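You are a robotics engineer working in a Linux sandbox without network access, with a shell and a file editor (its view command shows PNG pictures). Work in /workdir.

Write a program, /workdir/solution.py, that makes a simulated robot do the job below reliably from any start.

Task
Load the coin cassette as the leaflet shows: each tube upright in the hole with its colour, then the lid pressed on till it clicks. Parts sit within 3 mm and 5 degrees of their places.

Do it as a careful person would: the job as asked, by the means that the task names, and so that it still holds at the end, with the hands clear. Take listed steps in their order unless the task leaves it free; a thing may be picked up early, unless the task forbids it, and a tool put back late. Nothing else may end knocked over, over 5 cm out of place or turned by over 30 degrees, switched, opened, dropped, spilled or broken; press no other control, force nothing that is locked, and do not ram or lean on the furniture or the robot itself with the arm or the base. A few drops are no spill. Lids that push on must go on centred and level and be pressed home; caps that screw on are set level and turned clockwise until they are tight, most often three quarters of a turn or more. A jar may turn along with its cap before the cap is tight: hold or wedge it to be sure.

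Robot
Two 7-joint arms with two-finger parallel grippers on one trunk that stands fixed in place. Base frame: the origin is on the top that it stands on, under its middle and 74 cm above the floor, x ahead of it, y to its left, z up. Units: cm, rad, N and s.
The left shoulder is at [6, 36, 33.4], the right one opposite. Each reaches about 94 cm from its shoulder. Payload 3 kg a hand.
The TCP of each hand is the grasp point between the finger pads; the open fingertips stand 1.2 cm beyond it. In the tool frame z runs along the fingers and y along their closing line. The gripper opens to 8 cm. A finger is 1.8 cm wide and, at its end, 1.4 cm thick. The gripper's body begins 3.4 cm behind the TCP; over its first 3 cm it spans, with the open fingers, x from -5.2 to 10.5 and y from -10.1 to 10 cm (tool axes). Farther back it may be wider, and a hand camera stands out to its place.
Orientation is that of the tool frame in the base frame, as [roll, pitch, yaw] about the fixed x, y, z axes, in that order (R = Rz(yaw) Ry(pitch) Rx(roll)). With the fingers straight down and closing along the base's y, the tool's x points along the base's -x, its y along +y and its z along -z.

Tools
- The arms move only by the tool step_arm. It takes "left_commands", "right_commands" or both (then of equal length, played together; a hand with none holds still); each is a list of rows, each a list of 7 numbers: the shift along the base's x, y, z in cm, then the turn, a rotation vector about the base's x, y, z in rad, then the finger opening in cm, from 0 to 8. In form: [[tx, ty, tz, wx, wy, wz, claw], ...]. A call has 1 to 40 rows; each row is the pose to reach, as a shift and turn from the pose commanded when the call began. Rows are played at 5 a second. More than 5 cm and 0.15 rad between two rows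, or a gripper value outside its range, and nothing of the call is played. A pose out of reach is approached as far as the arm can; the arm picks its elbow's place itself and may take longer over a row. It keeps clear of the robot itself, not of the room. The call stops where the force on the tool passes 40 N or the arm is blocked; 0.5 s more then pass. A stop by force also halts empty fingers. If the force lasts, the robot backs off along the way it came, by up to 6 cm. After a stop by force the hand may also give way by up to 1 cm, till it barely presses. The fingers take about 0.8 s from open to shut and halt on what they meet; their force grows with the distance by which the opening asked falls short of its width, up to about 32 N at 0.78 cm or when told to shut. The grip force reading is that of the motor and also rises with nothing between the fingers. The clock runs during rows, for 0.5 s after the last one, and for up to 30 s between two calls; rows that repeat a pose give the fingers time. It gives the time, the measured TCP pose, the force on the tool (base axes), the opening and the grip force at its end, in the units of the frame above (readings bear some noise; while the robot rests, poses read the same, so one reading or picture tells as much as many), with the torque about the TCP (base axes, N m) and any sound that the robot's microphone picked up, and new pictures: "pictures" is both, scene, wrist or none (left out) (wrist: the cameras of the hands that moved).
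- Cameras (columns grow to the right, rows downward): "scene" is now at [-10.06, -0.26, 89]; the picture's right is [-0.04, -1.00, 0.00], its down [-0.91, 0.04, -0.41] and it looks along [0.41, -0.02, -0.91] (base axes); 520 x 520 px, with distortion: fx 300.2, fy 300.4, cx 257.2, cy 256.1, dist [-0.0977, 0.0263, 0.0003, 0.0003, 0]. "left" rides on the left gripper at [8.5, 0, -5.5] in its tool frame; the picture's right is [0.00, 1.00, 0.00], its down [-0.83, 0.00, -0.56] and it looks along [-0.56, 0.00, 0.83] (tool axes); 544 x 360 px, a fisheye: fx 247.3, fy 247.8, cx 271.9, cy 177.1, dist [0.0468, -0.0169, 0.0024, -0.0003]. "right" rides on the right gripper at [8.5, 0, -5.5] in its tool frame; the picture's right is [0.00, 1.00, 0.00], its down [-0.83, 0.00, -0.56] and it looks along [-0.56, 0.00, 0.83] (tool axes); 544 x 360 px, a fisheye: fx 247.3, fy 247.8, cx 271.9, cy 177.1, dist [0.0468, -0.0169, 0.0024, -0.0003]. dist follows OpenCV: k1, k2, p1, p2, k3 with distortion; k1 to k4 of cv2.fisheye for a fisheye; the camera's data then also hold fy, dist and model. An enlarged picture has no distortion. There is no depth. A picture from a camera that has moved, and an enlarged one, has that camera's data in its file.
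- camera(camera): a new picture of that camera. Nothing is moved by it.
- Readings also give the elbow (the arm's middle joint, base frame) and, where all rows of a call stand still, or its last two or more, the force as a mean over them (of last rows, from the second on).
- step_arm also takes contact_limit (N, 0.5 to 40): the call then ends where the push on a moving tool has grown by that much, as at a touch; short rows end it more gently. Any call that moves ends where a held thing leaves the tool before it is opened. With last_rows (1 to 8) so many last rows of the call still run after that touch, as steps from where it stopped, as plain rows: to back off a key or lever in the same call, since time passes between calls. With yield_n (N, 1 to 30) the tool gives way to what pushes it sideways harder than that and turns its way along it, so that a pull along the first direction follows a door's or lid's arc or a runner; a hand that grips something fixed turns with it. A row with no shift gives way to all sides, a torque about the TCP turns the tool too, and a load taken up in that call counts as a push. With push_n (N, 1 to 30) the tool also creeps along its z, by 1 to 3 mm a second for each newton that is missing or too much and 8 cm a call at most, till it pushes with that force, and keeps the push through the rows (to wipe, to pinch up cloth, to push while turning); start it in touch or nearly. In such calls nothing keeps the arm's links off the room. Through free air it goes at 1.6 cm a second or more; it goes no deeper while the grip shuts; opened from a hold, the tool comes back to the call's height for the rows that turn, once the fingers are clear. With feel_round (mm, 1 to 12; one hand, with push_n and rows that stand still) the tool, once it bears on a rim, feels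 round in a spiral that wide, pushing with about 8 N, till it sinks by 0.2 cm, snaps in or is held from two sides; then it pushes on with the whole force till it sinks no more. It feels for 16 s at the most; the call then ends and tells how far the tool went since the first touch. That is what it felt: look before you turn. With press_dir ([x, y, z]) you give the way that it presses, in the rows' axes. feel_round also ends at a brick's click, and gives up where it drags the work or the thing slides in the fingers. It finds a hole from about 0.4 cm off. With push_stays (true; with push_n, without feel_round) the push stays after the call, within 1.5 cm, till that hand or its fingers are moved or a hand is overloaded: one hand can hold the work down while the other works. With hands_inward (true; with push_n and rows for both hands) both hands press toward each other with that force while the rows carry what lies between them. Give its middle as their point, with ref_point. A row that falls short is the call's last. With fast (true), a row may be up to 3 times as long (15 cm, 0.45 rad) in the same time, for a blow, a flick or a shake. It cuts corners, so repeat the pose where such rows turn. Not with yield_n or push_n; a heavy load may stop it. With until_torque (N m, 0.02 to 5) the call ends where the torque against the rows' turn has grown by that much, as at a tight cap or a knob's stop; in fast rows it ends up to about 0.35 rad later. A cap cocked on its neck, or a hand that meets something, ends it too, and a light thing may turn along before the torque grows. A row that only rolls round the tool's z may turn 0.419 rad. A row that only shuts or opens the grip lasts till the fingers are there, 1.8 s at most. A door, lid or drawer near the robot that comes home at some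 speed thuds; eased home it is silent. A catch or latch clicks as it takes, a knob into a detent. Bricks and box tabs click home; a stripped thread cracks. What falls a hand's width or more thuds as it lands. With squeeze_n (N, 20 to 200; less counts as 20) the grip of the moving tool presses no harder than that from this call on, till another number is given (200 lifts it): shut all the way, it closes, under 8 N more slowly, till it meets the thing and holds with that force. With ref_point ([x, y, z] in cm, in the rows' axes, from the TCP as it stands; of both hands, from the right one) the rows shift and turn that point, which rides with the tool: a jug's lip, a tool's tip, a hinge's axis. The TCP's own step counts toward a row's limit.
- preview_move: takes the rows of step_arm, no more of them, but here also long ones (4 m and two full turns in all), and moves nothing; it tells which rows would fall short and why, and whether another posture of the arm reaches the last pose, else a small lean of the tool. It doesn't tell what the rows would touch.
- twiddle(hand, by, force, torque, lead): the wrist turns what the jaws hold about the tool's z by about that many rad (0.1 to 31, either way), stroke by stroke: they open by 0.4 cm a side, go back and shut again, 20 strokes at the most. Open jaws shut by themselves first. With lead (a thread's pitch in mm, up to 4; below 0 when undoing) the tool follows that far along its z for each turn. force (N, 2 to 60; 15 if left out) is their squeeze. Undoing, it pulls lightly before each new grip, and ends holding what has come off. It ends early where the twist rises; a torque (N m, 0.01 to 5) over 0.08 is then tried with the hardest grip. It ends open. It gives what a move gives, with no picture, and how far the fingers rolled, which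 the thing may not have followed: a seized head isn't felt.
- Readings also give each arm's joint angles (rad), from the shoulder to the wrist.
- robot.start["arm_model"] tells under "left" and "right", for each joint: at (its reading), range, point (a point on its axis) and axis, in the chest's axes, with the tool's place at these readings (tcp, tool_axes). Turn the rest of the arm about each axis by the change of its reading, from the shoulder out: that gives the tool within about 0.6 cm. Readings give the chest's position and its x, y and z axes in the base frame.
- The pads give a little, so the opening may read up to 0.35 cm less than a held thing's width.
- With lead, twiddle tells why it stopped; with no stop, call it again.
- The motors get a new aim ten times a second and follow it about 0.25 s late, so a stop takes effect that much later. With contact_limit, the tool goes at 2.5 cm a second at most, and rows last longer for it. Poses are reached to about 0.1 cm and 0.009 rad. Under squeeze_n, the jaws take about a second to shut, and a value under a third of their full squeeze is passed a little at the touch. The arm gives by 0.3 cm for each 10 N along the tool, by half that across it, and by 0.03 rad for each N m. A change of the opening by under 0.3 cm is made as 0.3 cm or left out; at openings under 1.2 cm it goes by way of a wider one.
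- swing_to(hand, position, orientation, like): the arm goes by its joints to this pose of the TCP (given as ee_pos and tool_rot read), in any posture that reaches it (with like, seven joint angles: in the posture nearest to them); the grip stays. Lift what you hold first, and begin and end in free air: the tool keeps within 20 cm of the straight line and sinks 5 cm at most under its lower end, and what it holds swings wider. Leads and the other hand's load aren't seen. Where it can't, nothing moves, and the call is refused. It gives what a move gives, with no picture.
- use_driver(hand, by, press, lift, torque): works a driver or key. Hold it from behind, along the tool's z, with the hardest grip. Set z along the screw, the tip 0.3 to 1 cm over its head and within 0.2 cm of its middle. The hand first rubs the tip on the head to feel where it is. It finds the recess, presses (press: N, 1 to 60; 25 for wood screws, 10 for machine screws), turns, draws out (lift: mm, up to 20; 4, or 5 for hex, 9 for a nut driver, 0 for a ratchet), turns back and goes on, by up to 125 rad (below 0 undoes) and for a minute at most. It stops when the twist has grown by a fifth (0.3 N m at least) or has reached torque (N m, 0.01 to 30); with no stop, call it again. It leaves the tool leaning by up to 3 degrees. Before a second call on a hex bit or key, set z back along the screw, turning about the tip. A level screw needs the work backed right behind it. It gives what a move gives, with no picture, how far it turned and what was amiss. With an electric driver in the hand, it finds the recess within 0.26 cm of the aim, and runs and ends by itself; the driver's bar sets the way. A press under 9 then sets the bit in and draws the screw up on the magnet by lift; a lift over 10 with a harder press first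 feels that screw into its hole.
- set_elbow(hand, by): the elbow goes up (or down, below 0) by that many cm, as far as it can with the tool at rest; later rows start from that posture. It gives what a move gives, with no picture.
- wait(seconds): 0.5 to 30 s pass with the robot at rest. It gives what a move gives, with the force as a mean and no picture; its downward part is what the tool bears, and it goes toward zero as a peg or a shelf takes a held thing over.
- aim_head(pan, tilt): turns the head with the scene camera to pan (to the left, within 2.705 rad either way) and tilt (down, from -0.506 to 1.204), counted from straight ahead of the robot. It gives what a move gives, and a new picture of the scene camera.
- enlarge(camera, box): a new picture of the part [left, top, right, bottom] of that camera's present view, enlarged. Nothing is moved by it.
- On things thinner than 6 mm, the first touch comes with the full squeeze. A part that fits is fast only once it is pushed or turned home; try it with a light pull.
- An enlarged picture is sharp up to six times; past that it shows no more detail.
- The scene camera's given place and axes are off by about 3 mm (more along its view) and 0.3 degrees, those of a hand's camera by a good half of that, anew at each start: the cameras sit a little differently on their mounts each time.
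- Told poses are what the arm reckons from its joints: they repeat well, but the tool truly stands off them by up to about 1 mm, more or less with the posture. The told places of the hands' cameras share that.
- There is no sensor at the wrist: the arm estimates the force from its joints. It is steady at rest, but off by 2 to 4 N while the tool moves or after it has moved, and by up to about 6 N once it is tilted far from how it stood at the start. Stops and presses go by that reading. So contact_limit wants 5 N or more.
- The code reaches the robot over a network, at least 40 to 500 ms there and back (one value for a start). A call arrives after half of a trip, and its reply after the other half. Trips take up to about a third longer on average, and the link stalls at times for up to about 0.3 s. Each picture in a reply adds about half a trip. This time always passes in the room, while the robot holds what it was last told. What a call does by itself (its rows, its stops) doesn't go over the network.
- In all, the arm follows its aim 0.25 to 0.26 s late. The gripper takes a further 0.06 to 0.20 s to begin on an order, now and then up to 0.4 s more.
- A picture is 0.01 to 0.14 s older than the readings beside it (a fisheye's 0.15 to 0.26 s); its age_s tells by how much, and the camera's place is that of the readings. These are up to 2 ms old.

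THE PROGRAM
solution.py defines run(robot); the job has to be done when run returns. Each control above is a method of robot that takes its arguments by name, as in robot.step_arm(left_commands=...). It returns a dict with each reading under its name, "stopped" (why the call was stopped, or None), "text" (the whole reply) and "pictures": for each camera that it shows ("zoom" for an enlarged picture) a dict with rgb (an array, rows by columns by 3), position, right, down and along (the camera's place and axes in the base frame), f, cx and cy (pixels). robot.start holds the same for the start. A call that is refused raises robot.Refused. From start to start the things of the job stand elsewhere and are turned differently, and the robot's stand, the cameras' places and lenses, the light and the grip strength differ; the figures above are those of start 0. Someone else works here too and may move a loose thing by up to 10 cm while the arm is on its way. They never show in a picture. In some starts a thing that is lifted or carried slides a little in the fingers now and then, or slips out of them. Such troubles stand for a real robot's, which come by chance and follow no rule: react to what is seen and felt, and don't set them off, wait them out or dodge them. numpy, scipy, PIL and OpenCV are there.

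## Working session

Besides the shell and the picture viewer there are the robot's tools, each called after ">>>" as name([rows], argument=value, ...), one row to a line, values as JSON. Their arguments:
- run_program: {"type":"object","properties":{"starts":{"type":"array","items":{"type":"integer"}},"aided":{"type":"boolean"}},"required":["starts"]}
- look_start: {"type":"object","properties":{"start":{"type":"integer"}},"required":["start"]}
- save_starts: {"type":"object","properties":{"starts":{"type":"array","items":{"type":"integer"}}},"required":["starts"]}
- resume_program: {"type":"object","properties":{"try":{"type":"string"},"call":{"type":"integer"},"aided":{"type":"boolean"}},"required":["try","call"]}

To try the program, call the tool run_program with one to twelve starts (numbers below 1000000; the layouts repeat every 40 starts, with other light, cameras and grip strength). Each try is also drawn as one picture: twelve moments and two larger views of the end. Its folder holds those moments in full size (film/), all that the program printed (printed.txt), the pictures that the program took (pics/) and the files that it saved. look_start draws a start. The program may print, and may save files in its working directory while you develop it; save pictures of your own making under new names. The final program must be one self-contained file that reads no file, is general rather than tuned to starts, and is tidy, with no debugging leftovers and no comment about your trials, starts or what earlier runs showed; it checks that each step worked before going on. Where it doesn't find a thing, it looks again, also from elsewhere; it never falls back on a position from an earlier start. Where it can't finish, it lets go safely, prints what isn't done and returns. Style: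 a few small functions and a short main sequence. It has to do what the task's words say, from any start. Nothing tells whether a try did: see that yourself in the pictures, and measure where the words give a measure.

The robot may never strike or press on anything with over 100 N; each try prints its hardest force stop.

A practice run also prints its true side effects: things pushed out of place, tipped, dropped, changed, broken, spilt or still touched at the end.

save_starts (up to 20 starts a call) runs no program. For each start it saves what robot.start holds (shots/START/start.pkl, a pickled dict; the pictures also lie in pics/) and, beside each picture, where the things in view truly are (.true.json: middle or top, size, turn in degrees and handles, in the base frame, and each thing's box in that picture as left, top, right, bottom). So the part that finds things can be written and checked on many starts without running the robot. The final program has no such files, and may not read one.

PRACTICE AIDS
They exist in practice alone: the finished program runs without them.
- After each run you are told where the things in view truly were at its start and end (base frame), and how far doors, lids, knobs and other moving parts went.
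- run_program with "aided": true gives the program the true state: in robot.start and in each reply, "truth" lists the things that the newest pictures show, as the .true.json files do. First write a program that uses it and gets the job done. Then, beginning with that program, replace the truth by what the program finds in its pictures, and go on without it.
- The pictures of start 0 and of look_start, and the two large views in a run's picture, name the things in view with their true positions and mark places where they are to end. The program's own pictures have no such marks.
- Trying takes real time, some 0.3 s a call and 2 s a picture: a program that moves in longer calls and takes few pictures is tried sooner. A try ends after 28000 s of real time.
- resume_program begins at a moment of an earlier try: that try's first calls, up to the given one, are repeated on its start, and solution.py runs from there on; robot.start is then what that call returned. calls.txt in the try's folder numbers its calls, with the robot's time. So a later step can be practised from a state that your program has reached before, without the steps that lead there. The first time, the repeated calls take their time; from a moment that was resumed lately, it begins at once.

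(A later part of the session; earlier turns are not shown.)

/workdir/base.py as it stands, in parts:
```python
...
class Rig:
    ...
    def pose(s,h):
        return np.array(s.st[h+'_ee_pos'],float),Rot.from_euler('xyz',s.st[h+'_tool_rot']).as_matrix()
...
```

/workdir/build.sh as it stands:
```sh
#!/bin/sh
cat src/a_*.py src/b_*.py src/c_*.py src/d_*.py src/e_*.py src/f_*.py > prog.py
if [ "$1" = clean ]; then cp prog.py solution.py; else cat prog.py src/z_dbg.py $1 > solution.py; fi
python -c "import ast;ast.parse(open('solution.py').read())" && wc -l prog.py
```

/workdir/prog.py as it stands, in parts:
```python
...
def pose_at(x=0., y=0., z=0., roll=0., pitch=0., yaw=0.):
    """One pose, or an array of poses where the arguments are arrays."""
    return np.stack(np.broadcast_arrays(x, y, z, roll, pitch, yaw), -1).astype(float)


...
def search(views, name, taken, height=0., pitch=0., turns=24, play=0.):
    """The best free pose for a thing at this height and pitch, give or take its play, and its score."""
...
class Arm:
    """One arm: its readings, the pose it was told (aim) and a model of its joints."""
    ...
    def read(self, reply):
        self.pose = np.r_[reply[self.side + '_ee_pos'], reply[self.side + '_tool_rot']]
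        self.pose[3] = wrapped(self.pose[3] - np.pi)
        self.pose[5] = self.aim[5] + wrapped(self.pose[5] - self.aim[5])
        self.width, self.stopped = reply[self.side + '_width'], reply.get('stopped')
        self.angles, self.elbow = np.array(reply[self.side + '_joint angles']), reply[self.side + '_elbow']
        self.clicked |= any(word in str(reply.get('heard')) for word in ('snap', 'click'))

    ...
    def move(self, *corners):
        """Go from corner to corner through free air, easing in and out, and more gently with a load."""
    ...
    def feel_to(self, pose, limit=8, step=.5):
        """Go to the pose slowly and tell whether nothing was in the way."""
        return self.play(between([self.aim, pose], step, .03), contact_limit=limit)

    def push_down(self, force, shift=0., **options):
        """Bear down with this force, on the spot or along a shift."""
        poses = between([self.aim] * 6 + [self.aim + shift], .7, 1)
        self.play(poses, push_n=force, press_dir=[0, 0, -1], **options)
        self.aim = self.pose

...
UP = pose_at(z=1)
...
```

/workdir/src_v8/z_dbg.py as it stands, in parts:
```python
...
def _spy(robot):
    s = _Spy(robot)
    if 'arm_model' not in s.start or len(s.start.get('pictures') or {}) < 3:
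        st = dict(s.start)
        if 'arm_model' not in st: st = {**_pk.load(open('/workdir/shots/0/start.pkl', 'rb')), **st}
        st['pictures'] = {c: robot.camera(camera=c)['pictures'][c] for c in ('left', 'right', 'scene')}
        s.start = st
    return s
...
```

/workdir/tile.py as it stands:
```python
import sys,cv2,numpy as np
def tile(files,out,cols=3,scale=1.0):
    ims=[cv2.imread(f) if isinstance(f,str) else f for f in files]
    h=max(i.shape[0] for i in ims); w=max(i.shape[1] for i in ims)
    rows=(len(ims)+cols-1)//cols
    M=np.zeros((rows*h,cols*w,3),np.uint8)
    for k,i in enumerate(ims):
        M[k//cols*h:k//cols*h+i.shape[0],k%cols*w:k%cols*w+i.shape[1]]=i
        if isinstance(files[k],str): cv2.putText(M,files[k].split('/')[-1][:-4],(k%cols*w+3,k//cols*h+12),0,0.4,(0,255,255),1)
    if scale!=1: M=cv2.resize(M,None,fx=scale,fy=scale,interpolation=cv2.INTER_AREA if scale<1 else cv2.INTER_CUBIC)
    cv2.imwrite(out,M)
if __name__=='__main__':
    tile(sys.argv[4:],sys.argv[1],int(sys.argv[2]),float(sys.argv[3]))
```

```bash
cd /workdir && sed -n 286,291p runs/051_start210/calls.txt | cut -c1-300; cat > /tmp/x.py <<'EOF'

def run(robot):
    def show(r): print(r['left_ee_pos'], r['left_force'], r['left_joint angles'], r['left_elbow'], r.get('stopped'), [l for l in r['text'].split('\n') if 'leant' in l or 'touch' in l or 'push' in l])
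    show(robot.start)
    for n in (7, 7):
        show(robot.step_arm(left_commands=[[0] * 7] * n, push_n=8, press_dir=[0, 0, -1], pictures='both'))
EOF
./build.sh /tmp/x.py; grep -h push_n runs/0[2-5]*/log.txt | grep -v feel_round | wc -l;  grep 'passed its limit' runs/0[2-5]*/log.txt | cut -c1-190
```

```text
286 598.9 s step_arm
287 603.8 s step_arm
288 606.5 s step_arm
289 607.9 s step_arm
290 611.8 s step_arm
291 614.2 s step_arm
1251 prog.py
52
runs/022_start14/log.txt:[1352 4301s]   step left {'contact_limit': 22} [37.52, 9.6, 13.5] F [0.7, 1.6, -2.7] w 4.14 stopped in row 14 (left hand): the force on the tool passed its limit at 
runs/026_start7/log.txt:[402 916s]   step left {} [47.79, 35.8, 11.8] F [1.6, 0.0, 2.1] w 2.62 stopped in row 4 (left hand): the force on the tool passed its limit at 41 N (the readings 
runs/026_start7/log.txt:[402 916s] RETRY stopped in row 4 (left hand): the force on the tool passed its limit at 41 N (the readings are from after the stop); the commanded pose is now the me
runs/031_start59/log.txt:[557 1313s]   step right {'push_n': 8, 'press_dir': [0, 0, -1]} [14.0, 3.16, 3.11] F [-2.6, 0.1, 1.7] w 0.0 stopped in row 6 (right hand): the force on the tool pass
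runs/043_start170/log.txt:[272 755s]   step left {'contact_limit': 8} [14.37, 7.07, 4.59] F [-3.1, 0.8, -2.2] w 0.04 stopped in row 21 (left hand): the force on the tool passed its limit at 
runs/043_start170/log.txt:[306 875s]   step right {'contact_limit': 6} [13.96, 7.24, 3.14] F [-0.3, -0.4, 1.1] w 0.34 stopped in row 9 (right hand): the force on the tool passed its limit at
runs/051_start210/log.txt:[289 705s]   step left {'push_n': 8, 'press_dir': [0, 0, -1]} [14.09, 6.85, 3.11] F [-0.4, -2.8, 1.5] w 0.0 stopped in row 4 (left hand): the force on the tool pass
```

>>> resume_program(try="051_start210", call=288)

```text
start 210: the program ran to its end; ended at 610 s after 2 calls; force stops 2, the hardest at 65 N; side effects: none; picture: runs/052_start210/film.png
truly, at the start (base frame, cm): cassette frame middle [24.9, -6.5, 6.4], turned -92.0 degrees; two euro tube middle [36.4, -11.8, 5.3], turned -3.0 degrees; one euro tube middle [27.3, 16.9, 5.3], turned -165.0 degrees; fifty cent tube middle [5.2, -14.6, 5.3], turned 72.0 degrees; twenty cent tube middle [36.3, 18.2, 6.0], turned -55.0 degrees; ten cent tube middle [30.9, -28.7, 6.0], turned -108.0 degrees; five cent tube middle [35.7, 23.0, 6.0], turned -66.0 degrees; cassette lid middle [14.8, -4.1, 0.8], turned -94.0 degrees; leaflet middle [51.9, -11.8, 13.3], turned -92.0 degrees; tube stand middle [35.7, 23.0, 1.4], turned -83.0 degrees; tube stand middle [30.2, -33.5, 1.4], turned -99.0 degrees
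truly, at the end (base frame, cm): cassette frame middle [24.9, -6.5, 6.4], turned -92.0 degrees; two euro tube middle [25.6, 2.9, 6.5], turned 85.0 degrees; one euro tube middle [25.5, -0.9, 6.5], turned -125.0 degrees; fifty cent tube middle [25.4, -4.6, 6.5], turned 31.0 degrees; twenty cent tube middle [25.2, -8.5, 6.5], turned -53.0 degrees; ten cent tube middle [25.1, -12.2, 6.5], turned 56.0 degrees; five cent tube middle [24.9, -16.1, 6.5], turned 29.0 degrees; cassette lid middle [14.8, -4.1, 0.8], turned -94.0 degrees; tube stand middle [35.7, 23.0, 1.4], turned -83.0 degrees; leaflet middle [51.9, -11.8, 13.3], turned -92.0 degrees; tube stand middle [30.2, -33.5, 1.4], turned -99.0 degrees
[14.11, 6.89, 3.11] [-1.3, -0.7, -0.6] [0.19, 0.422, 0.845, 2.731, -0.119, 0.567, 0.651] [22.49, 26.6, 60.01] stopped in row 10 (left hand): the force on the tool changed by as much as was asked; the commanded pose now lies on the row's line, as far along as the tool got []
[14.11, 6.86, 3.11] [-0.4, -2.8, 1.5] [0.188, 0.421, 0.845, 2.735, -0.117, 0.56, 0.653] [22.41, 26.61, 60.0] stopped in row 4 (left hand): the force on the tool passed its limit at 65 N (the readings are from after the stop); the commanded pose is now the measured one []
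[14.14, 6.84, 3.12] [-1.2, -1.5, -0.5] [0.19, 0.421, 0.845, 2.733, -0.117, 0.56, 0.653] [22.41, 26.61, 60.0] stopped in row 5 (left hand): the force on the tool passed its limit at 40 N (the readings are from after the stop); the commanded pose is now the measured one []
```

```bash
cd /workdir && ls runs/052_start210/pics | head; python - <<'EOF'
import glob,re,numpy as np
for f in sorted(glob.glob('runs/0[2-5]*/log.txt')):
    L=open(f).read().split('\n')
    for i,l in enumerate(L):
        if 'PLAN' in l and 'DRAG' in l:
            seg=[]
            for m in L[i+1:]:
                if 'SURVEY' in m: break
                seg.append(m)
            fit=[m for m in seg if ' fit ' in m]; push=[m for m in seg if 'push_n' in m or 'passed its' in m]
            if not fit or not push: continue
            p=np.array(eval(re.search(r'-> (\[.*?\])',fit[0]).group(1))); c=np.array(re.search(r'carry \[(.*?)\]',seg[0]).group(1).split(),float)
            h=np.array(eval(re.search(r'\} (\[.*?\])',push[0]).group(1)))
            s=np.sign(c[4]); off=.9*s*np.cos(c[4])-1.2*np.sin(c[4]); tip=h[:2]+off*np.array([np.cos(c[5]),np.sin(c[5])]); d=tip-p[:2]
            print(f[5:-8],l.split()[3],l.split()[4],'along %.1f across %.1f'%(d@[np.cos(p[5]),np.sin(p[5])],d@[-np.sin(p[5]),np.cos(p[5])]),'pitch',c[4],'rel yaw %.0f'%(np.degrees(c[5]-p[5])%180),['STOP' if 'passed its' in m else re.search(r'F \[.*, (.*?)\]',m).group(1) for m in push])
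EOF
python tile.py v/a.png 2 1.2 $(ls runs/052_start210/pics/*left.png | tail -1) $(ls runs/052_start210/pics/*scene.png | tail -1)
```

```text
328_left.json
328_left.png
328_scene.json
328_scene.png
329_left.json
329_left.png
329_scene.json
329_scene.png
022_start10 lid left along 6.0 across 1.3 pitch 0.0 rel yaw 109 ['7.3', '-0.9']
022_start4 lid left along -11.0 across -1.1 pitch -0.25 rel yaw 100 ['7.5', '8.5']
025_start10 lid left along -6.1 across 1.1 pitch -0.5 rel yaw 109 ['17.3', '6.3']
026_start8 lid left along 11.0 across 1.2 pitch 0.25 rel yaw 172 ['7.8', '7.5']
031_start59 lid right along 11.0 across 1.2 pitch -0.5 rel yaw 58 ['STOP', '8.1']
032_start50 lid left along -6.0 across 1.1 pitch -0.5 rel yaw 109 ['5.4', '8.2']
032_start99 lid right along -11.0 across -1.1 pitch -0.5 rel yaw 59 ['8.8', '8.0']
036_start48 lid left along -11.0 across -1.1 pitch 0.0 rel yaw 172 ['8.9', '10.5']
038_start139 lid left along 11.0 across -1.2 pitch -0.5 rel yaw 103 ['5.1', '8.8']
038_start90 lid left along 6.0 across 1.1 pitch 0.0 rel yaw 139 ['9.8', '11.7']
040_start124 yellow left along -4.1 across -0.0 pitch 0.25 rel yaw 97 ['6.5', '6.6']
040_start128 lid right along -0.1 across -1.2 pitch -0.75 rel yaw 48 ['1.5', '10.9']
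041_start147 red left along -4.1 across -0.0 pitch 0.0 rel yaw 69 ['6.2', '8.5']
043_start170 lid left along 11.0 across 1.2 pitch -0.5 rel yaw 49 ['STOP']
043_start170 lid right along -10.9 across -1.2 pitch -0.5 rel yaw 64 ['STOP', '1.5', '7.3']
048_start31 lid left along -11.1 across -1.2 pitch 0.5 rel yaw 57 ['7.0', '8.5']
051_start210 lid left along -11.0 across -1.1 pitch -0.5 rel yaw 64 ['STOP', '9.8']
051_start219 lid left along -11.0 across -1.1 pitch -0.5 rel yaw 73 ['6.8', '7.9']
```

View /workdir/v/a.png

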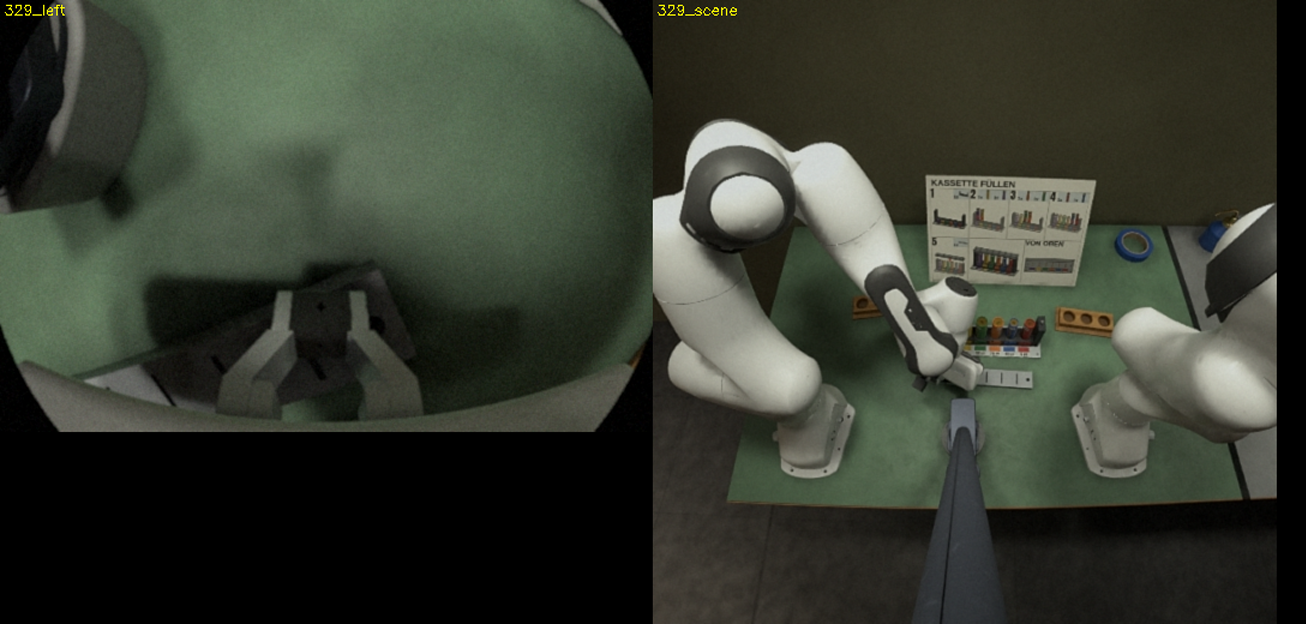

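```bash
cd /workdir && cat > /tmp/x.py <<'EOF'

def run(robot):
    robot = _spy(robot); arm = Arm(robot, 'left'); arm.opening = 0
    h0 = arm.aim.copy(); h0[2] = 3.48; ax = pose_at(np.cos(4.638), np.sin(4.638))
    arm.move(h0 + UP)
    for d in (.4, .6, .8, 1, 1.2, 1.4, 1.7, 2, 2.5, 3, 3.4, .7, .9, 1.1):
        h = h0 + d * ax
        arm.move(h + UP); arm.feel_to(h + .3 * UP); arm.feel_to(h - 1.3 * UP, 6, .1); s = [(arm.stopped or '')[55:80]]
        for _ in range(3):
            arm.push_down(8); s.append((arm.stopped or '-' * 60)[55:80])
        print('along %.1f' % (11 - d), [x for x in s if 'limit' in x], arm.pose[2])
        arm.move(h + UP)
EOF
./build.sh /tmp/x.py
```

```text
1251 prog.py
```

>>> resume_program(try="051_start210", call=288)

```text
start 210: the program ran to its end; ended at 771 s after 102 calls; force stops 1, the hardest at 40 N; side effects: none; picture: runs/053_start210/film.png
truly, at the start (base frame, cm): cassette frame middle [24.9, -6.5, 6.4], turned -92.0 degrees; two euro tube middle [36.4, -11.8, 5.3], turned -3.0 degrees; one euro tube middle [27.3, 16.9, 5.3], turned -165.0 degrees; fifty cent tube middle [5.2, -14.6, 5.3], turned 72.0 degrees; twenty cent tube middle [36.3, 18.2, 6.0], turned -55.0 degrees; ten cent tube middle [30.9, -28.7, 6.0], turned -108.0 degrees; five cent tube middle [35.7, 23.0, 6.0], turned -66.0 degrees; cassette lid middle [14.8, -4.1, 0.8], turned -94.0 degrees; leaflet middle [51.9, -11.8, 13.3], turned -92.0 degrees; tube stand middle [35.7, 23.0, 1.4], turned -83.0 degrees; tube stand middle [30.2, -33.5, 1.4], turned -99.0 degrees
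truly, at the end (base frame, cm): cassette frame middle [24.9, -6.5, 6.4], turned -92.0 degrees; two euro tube middle [25.6, 2.9, 6.5], turned 85.0 degrees; one euro tube middle [25.5, -0.9, 6.5], turned -125.0 degrees; fifty cent tube middle [25.4, -4.6, 6.5], turned 31.0 degrees; twenty cent tube middle [25.2, -8.5, 6.5], turned -53.0 degrees; ten cent tube middle [25.1, -12.2, 6.5], turned 56.0 degrees; five cent tube middle [24.9, -16.1, 6.5], turned 29.0 degrees; cassette lid middle [14.8, -4.0, 0.8], turned -94.0 degrees; tube stand middle [35.7, 23.0, 1.4], turned -83.0 degrees; leaflet middle [51.9, -11.8, 13.3], turned -92.0 degrees; tube stand middle [30.2, -33.5, 1.4], turned -99.0 degrees
along 10.6 [] 3.1
along 10.4 [] 3.14
along 10.2 [] 3.1
along 10.0 [] 3.23
along 9.8 [] 3.26
along 9.6 [] 3.99
along 9.3 [] 3.84
along 9.0 [] 4.21
along 8.5 [] 3.49
along 8.0 [] 3.66
along 7.6 [] 3.67
along 10.3 [] 3.1
along 10.1 [] 3.34
along 9.9 [] 3.19
```

```bash
cd /workdir && grep -n 'passed its' runs/053_start210/log.txt | cut -c1-300; grep -n 'def presses' -A40 src/e_plan.py; cat build.sh
```

```text
61:[87 147s]   step left {'contact_limit': 8} [14.17, 6.07, 4.09] F [0.2, -3.5, -3.1] w 0.0 stopped in row 2 (left hand): the force on the tool passed its limit at 40 N (the readings 
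213:def presses(name, pose):
214-    """Hand poses that put the shut fingertips just over the top of a lying thing."""
215-    spots = grid((-11, -6, 0, 6, 11), (-1.2, 1.2), 0) if name == 'lid' else grid(0, 0, np.linspace(-4.2, 4.2, 5))
216-    tops = to_base(pose, spots)
217-    hands = grid(0, 0, .4 + TUBES.get(name, .8), 0, np.arange(-1, .8, .25), np.arange(24) * np.pi / 12)
218-    tips = (axes_of(hands) @ pose_at(.9 * np.sign(hands[:, 4]), 0, -1.2)[:, :3, None])[..., 0]
219-    hands = (hands + pose_at(*(tops[:, None] - tips).transpose(2, 0, 1))).reshape(-1, 6)
220-    return hands[gap({name: pose}, to_base(hands, hand_points(0))).min(1) > 0]
221-
222-
223-def strokes(arm, scene, name):
224-    """The straight ways in which the arm can drag a thing over the mat: (room gained, shift, hand poses)."""
225-    def room(shift):
226-        return gap(without(obstacles, 'table'), outline + shift[:3] + (0, 0, 4)).clip(0, 12).mean()
227-
228-    pose, obstacles = scene.things[name], {**in_the_way(arm, scene.things, name), 'margin': pose_at()}
229-    outline, starts = to_base(pose, hull(name)), arm.unwound(presses(name, pose))
230-    first = awkwardness(arm, obstacles, starts, 0)
231-    for heading in pose[5] + np.arange(0, 6.2, np.pi / 6 if name == 'lid' else np.pi):
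232-        way, best = pose_at(np.cos(heading), np.sin(heading)), np.argsort(first)[:300]
233-        hands, cost = starts[best], first[best]
234-        for shift in np.outer(np.arange(2.5, 21, 2.5), way):
235-            cost = np.maximum(cost, awkwardness(arm, obstacles, hands + shift, 0))
236-            hands, cost = hands[cost < np.inf], cost[cost < np.inf]
237-            if not len(hands) or gap(without(obstacles, 'table'), outline + shift[:3]).min() < -.8:
238-                break
239-            x, y = (pose + shift)[:2]
240-            if x > min(4, pose[0] - 1) and (abs(y) < 36 or scene.bare((pose + shift + 15 * way)[None, None, :3]).all()):
241-                yield room(shift) - room(0 * shift), shift, hands[np.argsort(cost)[:18:3]]
242-
243-
244-def drags(holds, scene, name):
245-    """The moves that drag a lying thing to where it can be grasped, then those that only make it freer."""
246-    found = [(*stroke, arm) for arm in holds[LAY] for stroke in strokes(arm, scene, name)]
247-    for must_help, (gain, shift, hands, arm) in product((True, False), sorted(found, key=lambda way: -way[0])[:24]):
248-        end = laid_flat(name, scene.things[name] + shift)
249-        if helps(holds, scene, name, end, DRAG) if must_help else gain > .5:
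250-            for hand in hands:
251-                onward = [hand, hand + shift, behind(hand + shift)]
252-                there = route(arm, in_the_way(arm, scene.things), hand_points(0), behind(hand), 18, (), onward)
253-                if there:
#!/bin/sh
cat src/a_*.py src/b_*.py src/c_*.py src/d_*.py src/e_*.py src/f_*.py > prog.py
if [ "$1" = clean ]; then cp prog.py solution.py; else cat prog.py src/z_dbg.py $1 > solution.py; fi
python -c "import ast;ast.parse(open('solution.py').read())" && wc -l prog.py
```

```bash
cd /workdir && cat src/f_steps.py
```

```text
# ---------------------------------------------------------------- the steps

PATIENCE = 14                                   # attempts for each thing
HANDOVER = pose_at(35, 0, 26, yaw=np.pi)        # between the arms and over all that is on the table


def ends_for(move, scene, hand):
    """The end of a move, then others that are nearly as good."""
    held = move.arm, scene, move.name, move.grip
    return [(move.end, move.onward[-1]), *(ways_to_seat(*held) if move.kind == SEAT else ways_to_spot(*held, hand)[::8])]


def approach(move, scene):
    """Go over the thing and look just where it is. Gives the hand's pose at it, or None if the move no longer fits."""
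    name, arm, skew = move.name, move.arm, pose_at(yaw=move.skew)
    arm.opening = 0 if move.kind == DRAG else opening_for(name, move.skew)
    arm.move(*move.there)
    arm.raise_elbow()
    guess = np.r_[scene.things[name][:3], (arm.aim - skew + move.grip)[3:]]
    view = arm.look_at(to_base(guess, hull(name) * 1.3))
    doubt = pose_at(.5, .5, yaw=0 if is_standing(name, guess) else .06)
    others = {**without(scene.things, name, 'table'), 'hand': arm.pose}
    pose = measure(view, name, around(guess), doubt, pose_at(z=.15), others)
    if np.linalg.norm(pose[:2] - guess[:2]) > 2:
        raise Retry(f'{name}: it was moved')
    pose[2] = guess[2]
    hand, scene.things[name] = hand_for(pose, move.grip) + skew, pose
    if move.kind == DRAG:
        return hand
    if name in TUBES and abs(pose[4]) > 1 and coin_vote(view, name, pose) < -.04:
        scene.things[name] = flipped(pose)
        return None
    return hand if any(ways_on(arm, scene, name, move.grip, ends_for(move, scene, hand), [over(hand), hand])) else None


def reach_for(arm, name, start, hand, slack=0.):
    """Lower the hand to a thing. A touch counts as arrival if no more than slack is missing."""
    arm.move(start)
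    if not arm.feel_to(hand) and np.linalg.norm((arm.pose - hand)[:3]) > slack:
        raise Retry(f'{name}: something is in the way of the fingers')


def drag(arm, name, hand, shift):
    """Press the fingertips on a thing and draw it along."""
    reach_for(arm, name, behind(hand), hand + .3 * UP)
    if arm.feel_to(hand - 1.3 * UP, 6, .1):
        raise Retry(f'{name}: the fingers missed it')
    arm.push_down(8)
    arm.push_down(8, shift)
    arm.move(behind(arm.aim))


def pick_up(arm, name, hand, grip):
    reach_for(arm, name, over(hand), hand, .5)
    arm.set_fingers(0)
    arm.grip = grip
    if not arm.holds(name):
        raise Retry(f'{name}: the fingers did not get it')


def check_grip(arm, name):
    """Measure how the thing sits in the fingers now: it may have slid down."""
    view = arm.look_at(to_base(thing_in(arm.pose, arm.grip), hull(name) * (1.2, 1.2, 1.4))).within(arm.pose)
    if name == 'lid':
        slides, doubt, slack = [0, .3, .6, .9, 1.2], pose_at(.3, .15, .2, 0, .02), pose_at(roll=.004, yaw=.004)
    else:
        slides, doubt, slack = [0, 1, 2], pose_at(.3, .15, 1, 0, .12), pose_at(roll=.004)
    guesses = arm.grip + pose_at(*np.outer(axes_of(arm.grip)[:, 2], -np.array(slides)))
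    arm.grip = measure(view, name, guesses, doubt, slack, {'hand': pose_at()})


def check_frame(arm, scene, name):
    """Measure the frame's pose through the hand camera."""
    guess = scene.things['frame']
    shape, reach = ('cassette', PIN) if name == 'lid' else ('frame', 6)
    view = arm.look_at(to_base(guess, SEATS[name] * (1, 1, 0) + grid((-reach, reach), (-5, 4), (0, 5))))
    others = {**without(scene.things, 'frame', 'table'), 'hand': arm.pose, name: thing_in(arm.pose, arm.grip)}
    scene.things['frame'] = measure(
        view, shape, around(guess), pose_at(.4, .4, yaw=.015), pose_at(z=.15, roll=.003, pitch=.003), others)


def carry(arm, scene, name, ends):
    """Take the held thing to the first of these ends that is in reach. Gives its pose there."""
    for corners, end in ways_on(arm, scene, name, arm.grip, ends):
        arm.move(*corners[:-1])
        if not arm.feel_to(corners[-1], 15):
            raise Retry(arm.stopped or f'{name}: something is in its way')
        if not arm.holds(name):
            raise Retry(f'{name}: it has slipped out')
        return end
    raise Retry(f'{name}: no way to carry it')


def let_go(arm, name, *way_back):
    arm.set_fingers(opening_for(name))
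    with suppress(Retry):
        arm.move(over(arm.aim), *way_back)


def set_down(arm, name, spot):
    """Lower the held thing straight and level onto the mat, and let go."""
    hand = hand_for(spot, arm.grip)
    arm.move(hand + 3 * UP)
    arm.feel_to(off_the_table(hand - .5 * UP), 6, .2)
    let_go(arm, name)


def line_up(arm, scene, name):
    """Bring the held thing just over its seat. Gives the hand's pose at the seat."""
    check_frame(arm, scene, name)
    check_grip(arm, name)
    seat = release_pose(name, scene.things['frame'], arm.grip)
    seat[3:] = 0, 0, arm.aim[5] + wrapped(seat[5] - arm.aim[5], np.pi)
    hand = hand_for(seat, arm.grip)
    height = max(arm.aim[2], hand[2] + 5.5)
    arm.move(np.r_[arm.aim[:2], height, hand[3:]], np.r_[hand[:2], height, hand[3:]], hand + 4 * UP)
    return hand


def slide_in(arm, hand):
    """Lower a tube into its hole, and tell whether it is in."""
    if not arm.feel_to(hand + .2 * UP, 8, .25) and arm.width > 1:
        arm.push_down(12, feel_round=3)
    return arm.pose[2] < hand[2] + 1


def press_on(arm, hand):
    """Set the lid on the pins and press till it clicks, and tell whether it went down on them."""
    arm.feel_to(hand - .2 * UP, 8, .2)
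    if arm.pose[2] > hand[2] + .3 and arm.width > 1:
        arm.push_down(10, feel_round=3)
    for force in (22, 32):
        if arm.pose[2] < hand[2] + .6 and not arm.clicked:
            arm.feel_to(arm.aim - 2.2 * UP, force, .07)
    return arm.clicked or arm.pose[2] < hand[2] + .4


def seat(arm, scene, name):
    """Put the held thing into its seat and let go. After a miss, back off and measure again.

    Gives False, with the lid still in the hand, where that goes down again and again without a click.
    """
    look, arm.clicked, times_down = arm.aim, False, 0
    for _ in range(4):
        hand = line_up(arm, scene, name)
        times_down += (slide_in if name in TUBES else press_on)(arm, hand)
        if times_down and (name in TUBES or arm.clicked):
            let_go(arm, name, look)
            return True
        arm.move(np.r_[hand[:2], max(look[2], hand[2] + 5.5), hand[3:]], look)
        if times_down == 2:
            return False
    raise Retry(f'{name}: it does not go into its place')


def put_aside(arm, scene, name):
    """After a setback, set down what the hand still holds."""
    if arm.holds(name):
        try:
            set_down(arm, name, carry(arm, scene, name, ways_to_spot(arm, scene, name, arm.grip, arm.aim)))
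        except Retry as setback:
            print(setback)
    if arm.holds(name):
        arm.feel_to(off_the_table(arm.aim - arm.aim[2] * UP))
    arm.set_fingers(opening_for(name))


def go_to_rest(arm, things):
    """Take the empty hand to the side of the table: by a high way, a low one, or else straight up and across."""
    for lowest in (18, 0) if things else [41]:
        if not arm.is_at_rest():
            with suppress(Retry):
                arm.move(*route(arm, in_the_way(arm, things), hand_points(arm.width), arm.rest, lowest) or ())
    if not arm.is_at_rest() and arm.feel_to(np.r_[arm.aim[:2], arm.rest[2], arm.aim[3:]], 15):
        arm.feel_to(arm.rest, 15)
    if arm.opening < 8:
        arm.set_fingers(8)
    arm.raise_elbow()
    arm.untwist(in_the_way(arm, things))


def turn_over(giver, taker, scene):
    """Pass the lid to the other hand, which takes it by its other face, and set it down."""
    def facing(arm, back=0, roll=np.pi / 2):
        lid = HANDOVER + pose_at(y=arm.sign * back, roll=arm.sign * roll)
        return hand_for(lid, arm.grip * (1, 1, 1, 0, 0, 0))

    taker.grip = pose_at(3.5, 0, -.7)
    carry(giver, scene, 'lid', [(HANDOVER, facing(giver, roll=0))])
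    giver.move(facing(giver))
    taker.move(facing(taker, 25, 0) + 8 * UP, facing(taker, 6))
    if taker.feel_to(facing(taker)):
        taker.set_fingers(0)
    if taker.holds('lid'):
        giver, taker = taker, giver
    taker.set_fingers(8)
    with suppress(Retry):
        taker.move(facing(taker, 6), facing(taker, 25, 0) + 8 * UP)
    go_to_rest(taker, scene.things)
    giver.move(facing(giver, roll=0))
    put_aside(giver, scene, 'lid')


def transfer(arms, move, scene, hand):
    """Take the thing to the end of the move, or to another that is as good, and tell whether it is seated."""
    name, arm, ends = move.name, move.arm, ends_for(move, scene, hand)
    try:
        pick_up(arm, name, hand, move.grip)
        scene.things[name] = end = carry(arm, scene, name, ends)
        if move.kind != SEAT:
            set_down(arm, name, end)
        elif seat(arm, scene, name):
            return True
        else:
            print('lid: no click, so it is upside down')
            turn_over(arm, arms[arm is arms[0]], scene)
        return False
    except (Retry, arm.robot.Refused):
        for arm in arms:
            put_aside(arm, scene, name)
        raise


def work_on(arms, scene, wanted):
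    """Make the next move for the wanted thing, and tell whether that has put it into its seat."""
    for _ in range(3):
        move = plan(arms, scene, wanted)
        hand = approach(move, scene)
        if hand is None:
            go_to_rest(move.arm, scene.things)
        elif move.kind == DRAG:
            drag(move.arm, move.name, hand, move.onward[1] - move.onward[0])
            return False
        else:
            return transfer(arms, move, scene, hand)
    raise Retry(f'{wanted}: no way to take it on')


def run(robot):
    arms = [Arm(robot, side) for side in ('left', 'right')]
    head = View(robot.aim_head(pan=0, tilt=1.1)['pictures']['scene'])
    things, loaded, to_do, attempts, in_doubt = {}, [], list(SEATS), Counter(), False
    while to_do and attempts[to_do[0]] <= PATIENCE:
        attempts[to_do[0]] += 1
        try:
            for arm in arms:
                go_to_rest(arm, things)
            scene = survey(robot, arms, head, loaded, in_doubt)
            things, to_do, in_doubt = scene.things, [name for name in SEATS if name not in scene.seated], False
            if to_do and attempts[to_do[0]] <= PATIENCE and work_on(arms, scene, to_do[0]):
                loaded.append(to_do[0])
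        except (Retry, robot.Refused) as setback:
            print(setback)
            in_doubt = True
    print('not done: ' + ', '.join(to_do) if to_do else 'done')
```

```bash
cd /workdir && cat /tmp/x.py; sed -n 1,110p runs/053_start210/log.txt | cut -c1-200 | grep -v 'step left {}' | head -100
```

```text
def run(robot):
    robot = _spy(robot); arm = Arm(robot, 'left'); arm.opening = 0
    h0 = arm.aim.copy(); h0[2] = 3.48; ax = pose_at(np.cos(4.638), np.sin(4.638))
    arm.move(h0 + UP)
    for d in (.4, .6, .8, 1, 1.2, 1.4, 1.7, 2, 2.5, 3, 3.4, .7, .9, 1.1):
        h = h0 + d * ax
        arm.move(h + UP); arm.feel_to(h + .3 * UP); arm.feel_to(h - 1.3 * UP, 6, .1); s = [(arm.stopped or '')[55:80]]
        for _ in range(3):
            arm.push_down(8); s.append((arm.stopped or '-' * 60)[55:80])
        print('along %.1f' % (11 - d), [x for x in s if 'limit' in x], arm.pose[2])
        arm.move(h + UP)
[3 7s]   step left {'contact_limit': 8} [14.04, 6.52, 3.76] F [-0.2, -1.1, -0.3] w 0.0  
[4 8s]   step left {'contact_limit': 6} [13.99, 6.5, 3.27] F [-1.3, 0.3, 0.1] w 0.0 stopped in row 9 (left hand): the force on the tool changed by as much as was asked; the c 
[5 11s]   step left {'push_n': 8, 'press_dir': [0, 0, -1]} [14.01, 6.48, 3.1] F [-3.9, 0.0, 8.2] w 0.0  
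[6 13s]   step left {'push_n': 8, 'press_dir': [0, 0, -1]} [14.01, 6.48, 3.1] F [-3.8, -0.1, 8.3] w 0.0  
[7 16s]   step left {'push_n': 8, 'press_dir': [0, 0, -1]} [14.01, 6.48, 3.1] F [-3.6, 0.1, 9.0] w 0.0  
[10 19s]   step left {'contact_limit': 8} [14.06, 6.34, 3.7] F [0.0, -0.9, -1.2] w 0.0  
[11 20s]   step left {'contact_limit': 6} [14.09, 6.3, 3.69] F [-1.0, -0.7, 0.4] w 0.0 stopped in row 2 (left hand): the force on the tool changed by as much as was asked; the c 
[12 22s]   step left {'push_n': 8, 'press_dir': [0, 0, -1]} [14.05, 6.3, 3.39] F [-3.6, 0.6, 5.5] w 0.0  
[13 24s]   step left {'push_n': 8, 'press_dir': [0, 0, -1]} [14.08, 6.26, 3.32] F [-3.9, 1.2, 6.8] w 0.0  
[14 26s]   step left {'push_n': 8, 'press_dir': [0, 0, -1]} [13.98, 6.31, 3.14] F [-6.1, 0.1, 4.7] w 0.0  
[17 28s]   step left {'contact_limit': 8} [14.04, 6.13, 3.79] F [-1.3, -0.7, 0.3] w 0.0  
[18 30s]   step left {'contact_limit': 6} [14.07, 6.12, 3.47] F [-3.7, 0.1, 2.1] w 0.0 stopped in row 7 (left hand): the force on the tool changed by as much as was asked; the c 
[19 32s]   step left {'push_n': 8, 'press_dir': [0, 0, -1]} [14.05, 6.13, 3.22] F [-3.5, 0.0, 6.1] w 0.0  
[20 34s]   step left {'push_n': 8, 'press_dir': [0, 0, -1]} [14.01, 6.15, 3.1] F [-6.0, 0.8, 6.1] w 0.0  
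[21 37s]   step left {'push_n': 8, 'press_dir': [0, 0, -1]} [14.01, 6.15, 3.1] F [-4.5, 0.9, 7.7] w 0.0  
[24 40s]   step left {'contact_limit': 8} [14.06, 5.85, 3.81] F [-1.5, -0.7, 0.0] w 0.0  
[25 41s]   step left {'contact_limit': 6} [14.1, 5.83, 3.7] F [-2.6, -1.4, 0.7] w 0.0 stopped in row 3 (left hand): the force on the tool changed by as much as was asked; the c 
[26 43s]   step left {'push_n': 8, 'press_dir': [0, 0, -1]} [14.1, 5.89, 3.39] F [-3.4, 0.0, 6.5] w 0.0  
[27 45s]   step left {'push_n': 8, 'press_dir': [0, 0, -1]} [14.06, 5.83, 3.23] F [-5.1, -0.1, 7.0] w 0.0  
[28 47s]   step left {'push_n': 8, 'press_dir': [0, 0, -1]} [14.06, 5.83, 3.23] F [-5.0, 0.0, 6.9] w 0.0  
[31 51s]   step left {'contact_limit': 8} [14.0, 5.7, 3.8] F [-1.0, -1.7, -1.3] w 0.0  
[32 52s]   step left {'contact_limit': 6} [14.04, 5.67, 3.75] F [-2.2, -2.1, 0.7] w 0.0 stopped in row 3 (left hand): the force on the tool changed by as much as was asked; the c 
[33 54s]   step left {'push_n': 8, 'press_dir': [0, 0, -1]} [14.0, 5.64, 3.44] F [-2.3, 0.8, 4.3] w 0.0  
[34 56s]   step left {'push_n': 8, 'press_dir': [0, 0, -1]} [13.94, 5.66, 3.28] F [-4.6, 1.4, 7.1] w 0.0  
[35 58s]   step left {'push_n': 8, 'press_dir': [0, 0, -1]} [13.96, 5.65, 3.26] F [-5.6, 1.6, 7.3] w 0.0  
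[38 63s]   step left {'contact_limit': 8} [14.04, 5.49, 4.26] F [-1.0, 0.3, -1.7] w 0.0 stopped in row 2 (left hand): the force on the tool changed by as much as was asked; the c 
[39 64s]   step left {'contact_limit': 6} [14.06, 5.5, 4.31] F [-0.1, -1.1, 2.4] w 0.0 stopped in row 2 (left hand): the force on the tool changed by as much as was asked; the c 
[40 66s]   step left {'push_n': 8, 'press_dir': [0, 0, -1]} [14.02, 5.53, 4.1] F [-3.3, 1.2, 5.6] w 0.0  
[41 68s]   step left {'push_n': 8, 'press_dir': [0, 0, -1]} [14.05, 5.54, 3.99] F [-4.3, 0.3, 8.1] w 0.0  
[42 70s]   step left {'push_n': 8, 'press_dir': [0, 0, -1]} [14.05, 5.54, 3.99] F [-4.3, 0.4, 8.0] w 0.0  
[45 75s]   step left {'contact_limit': 8} [13.95, 5.13, 4.23] F [-2.1, -1.2, -2.1] w 0.0 stopped in row 2 (left hand): the force on the tool changed by as much as was asked; the c 
[46 76s]   step left {'contact_limit': 6} [13.96, 5.14, 4.28] F [-2.3, -0.8, 0.9] w 0.0 stopped in row 3 (left hand): the force on the tool changed by as much as was asked; the c 
[47 78s]   step left {'push_n': 8, 'press_dir': [0, 0, -1]} [14.04, 5.18, 3.98] F [-3.9, -1.0, 5.0] w 0.0  
[48 80s]   step left {'push_n': 8, 'press_dir': [0, 0, -1]} [13.95, 5.15, 3.87] F [-4.5, 1.1, 7.3] w 0.0  
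[49 82s]   step left {'push_n': 8, 'press_dir': [0, 0, -1]} [13.97, 5.14, 3.84] F [-6.2, 1.1, 8.1] w 0.0  
[52 87s]   step left {'contact_limit': 8} [13.97, 4.88, 4.34] F [-1.8, -1.2, -1.1] w 0.0 stopped in row 2 (left hand): the force on the tool changed by as much as was asked; the c 
[53 88s]   step left {'contact_limit': 6} [13.98, 4.89, 4.38] F [-1.9, -0.9, -1.4] w 0.0 stopped in row 1 (left hand): the force on the tool changed by as much as was asked; the c 
[54 90s]   step left {'push_n': 8, 'press_dir': [0, 0, -1]} [14.02, 4.96, 4.24] F [-3.3, 1.5, 6.6] w 0.0  
[55 92s]   step left {'push_n': 8, 'press_dir': [0, 0, -1]} [14.01, 4.97, 4.21] F [-3.3, 1.4, 6.7] w 0.0  
[56 95s]   step left {'push_n': 8, 'press_dir': [0, 0, -1]} [14.0, 4.97, 4.21] F [-3.4, 1.6, 6.9] w 0.0  
[59 99s]   step left {'contact_limit': 8} [13.95, 4.35, 4.05] F [-2.0, -1.1, -1.8] w 0.0 stopped in row 2 (left hand): the force on the tool changed by as much as was asked; the c 
[60 101s]   step left {'contact_limit': 6} [13.96, 4.41, 3.96] F [-3.1, -1.2, 0.2] w 0.0 stopped in row 4 (left hand): the force on the tool changed by as much as was asked; the c 
[61 103s]   step left {'push_n': 8, 'press_dir': [0, 0, -1]} [13.98, 4.45, 3.61] F [-5.4, 0.6, 3.9] w 0.0  
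[62 105s]   step left {'push_n': 8, 'press_dir': [0, 0, -1]} [14.01, 4.43, 3.49] F [-5.6, 0.6, 7.7] w 0.0  
[63 107s]   step left {'push_n': 8, 'press_dir': [0, 0, -1]} [14.01, 4.43, 3.49] F [-5.5, 0.6, 7.7] w 0.0  
[66 112s]   step left {'contact_limit': 8} [13.8, 4.01, 4.28] F [-2.5, -0.7, -2.9] w 0.0 stopped in row 2 (left hand): the force on the tool changed by as much as was asked; the c 
[67 113s]   step left {'contact_limit': 6} [13.85, 4.02, 4.19] F [-1.6, -1.0, -1.0] w 0.0 stopped in row 4 (left hand): the force on the tool changed by as much as was asked; the c 
[68 115s]   step left {'push_n': 8, 'press_dir': [0, 0, -1]} [13.88, 3.96, 3.8] F [-3.7, 0.6, 5.9] w 0.0  
[69 117s]   step left {'push_n': 8, 'press_dir': [0, 0, -1]} [13.84, 4.0, 3.71] F [-5.5, 0.9, 6.0] w 0.0  
[70 119s]   step left {'push_n': 8, 'press_dir': [0, 0, -1]} [13.8, 3.98, 3.66] F [-5.5, 0.4, 7.4] w 0.0  
[73 124s]   step left {'contact_limit': 8} [13.72, 3.86, 4.32] F [-0.5, -1.3, -1.3] w 0.0 stopped in row 2 (left hand): the force on the tool changed by as much as was asked; the c 
[74 125s]   step left {'contact_limit': 6} [13.79, 3.77, 4.2] F [-2.1, -1.7, 0.1] w 0.0 stopped in row 4 (left hand): the force on the tool changed by as much as was asked; the c 
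[75 127s]   step left {'push_n': 8, 'press_dir': [0, 0, -1]} [13.79, 3.78, 3.89] F [-2.1, 1.0, 5.9] w 0.0  
[76 129s]   step left {'push_n': 8, 'press_dir': [0, 0, -1]} [13.74, 3.75, 3.78] F [-4.8, 2.1, 4.0] w 0.0  
[77 131s]   step left {'push_n': 8, 'press_dir': [0, 0, -1]} [13.82, 3.74, 3.67] F [-3.5, 1.1, 9.9] w 0.0  
[80 136s]   step left {'contact_limit': 8} [14.05, 6.24, 3.83] F [-1.2, -0.1, -1.2] w 0.0  
[81 137s]   step left {'contact_limit': 6} [14.05, 6.22, 3.65] F [-0.9, -0.2, 0.2] w 0.0 stopped in row 4 (left hand): the force on the tool changed by as much as was asked; the c 
[82 139s]   step left {'push_n': 8, 'press_dir': [0, 0, -1]} [14.06, 6.18, 3.22] F [-4.0, 0.1, 5.7] w 0.0  
[83 141s]   step left {'push_n': 8, 'press_dir': [0, 0, -1]} [13.94, 6.18, 3.1] F [-8.4, 0.3, 9.0] w 0.0  
[84 144s]   step left {'push_n': 8, 'press_dir': [0, 0, -1]} [13.94, 6.19, 3.1] F [-7.8, -0.5, 4.4] w 0.0  
[87 147s]   step left {'contact_limit': 8} [14.17, 6.07, 4.09] F [0.2, -3.5, -3.1] w 0.0 stopped in row 2 (left hand): the force on the tool passed its limit at 40 N (the readings 
[88 149s]   step left {'contact_limit': 6} [14.2, 6.04, 3.93] F [-1.1, -0.4, -2.2] w 0.0 stopped in row 4 (left hand): the force on the tool changed by as much as was asked; the c 
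[89 151s]   step left {'push_n': 8, 'press_dir': [0, 0, -1]} [14.21, 6.03, 3.57] F [-4.4, 0.5, 5.4] w 0.0  
[90 153s]   step left {'push_n': 8, 'press_dir': [0, 0, -1]} [14.1, 6.08, 3.42] F [-3.7, 0.0, 6.1] w 0.0  
[91 155s]   step left {'push_n': 8, 'press_dir': [0, 0, -1]} [14.14, 6.04, 3.34] F [-5.7, 1.7, 7.1] w 0.0  
[94 158s]   step left {'contact_limit': 8} [14.03, 5.78, 3.79] F [-3.6, -0.9, 6.4] w 0.0  
[95 160s]   step left {'contact_limit': 6} [14.08, 5.8, 3.69] F [-0.8, -2.4, -1.1] w 0.0 stopped in row 4 (left hand): the force on the tool changed by as much as was asked; the c 
[96 162s]   step left {'push_n': 8, 'press_dir': [0, 0, -1]} [13.94, 5.73, 3.38] F [-3.1, 1.4, 5.1] w 0.0  
[97 164s]   step left {'push_n': 8, 'press_dir': [0, 0, -1]} [14.01, 5.74, 3.2] F [-3.3, -1.1, 8.8] w 0.0  
[98 166s]   step left {'push_n': 8, 'press_dir': [0, 0, -1]} [14.01, 5.74, 3.19] F [-3.4, -1.3, 8.6] w 0.0  
```

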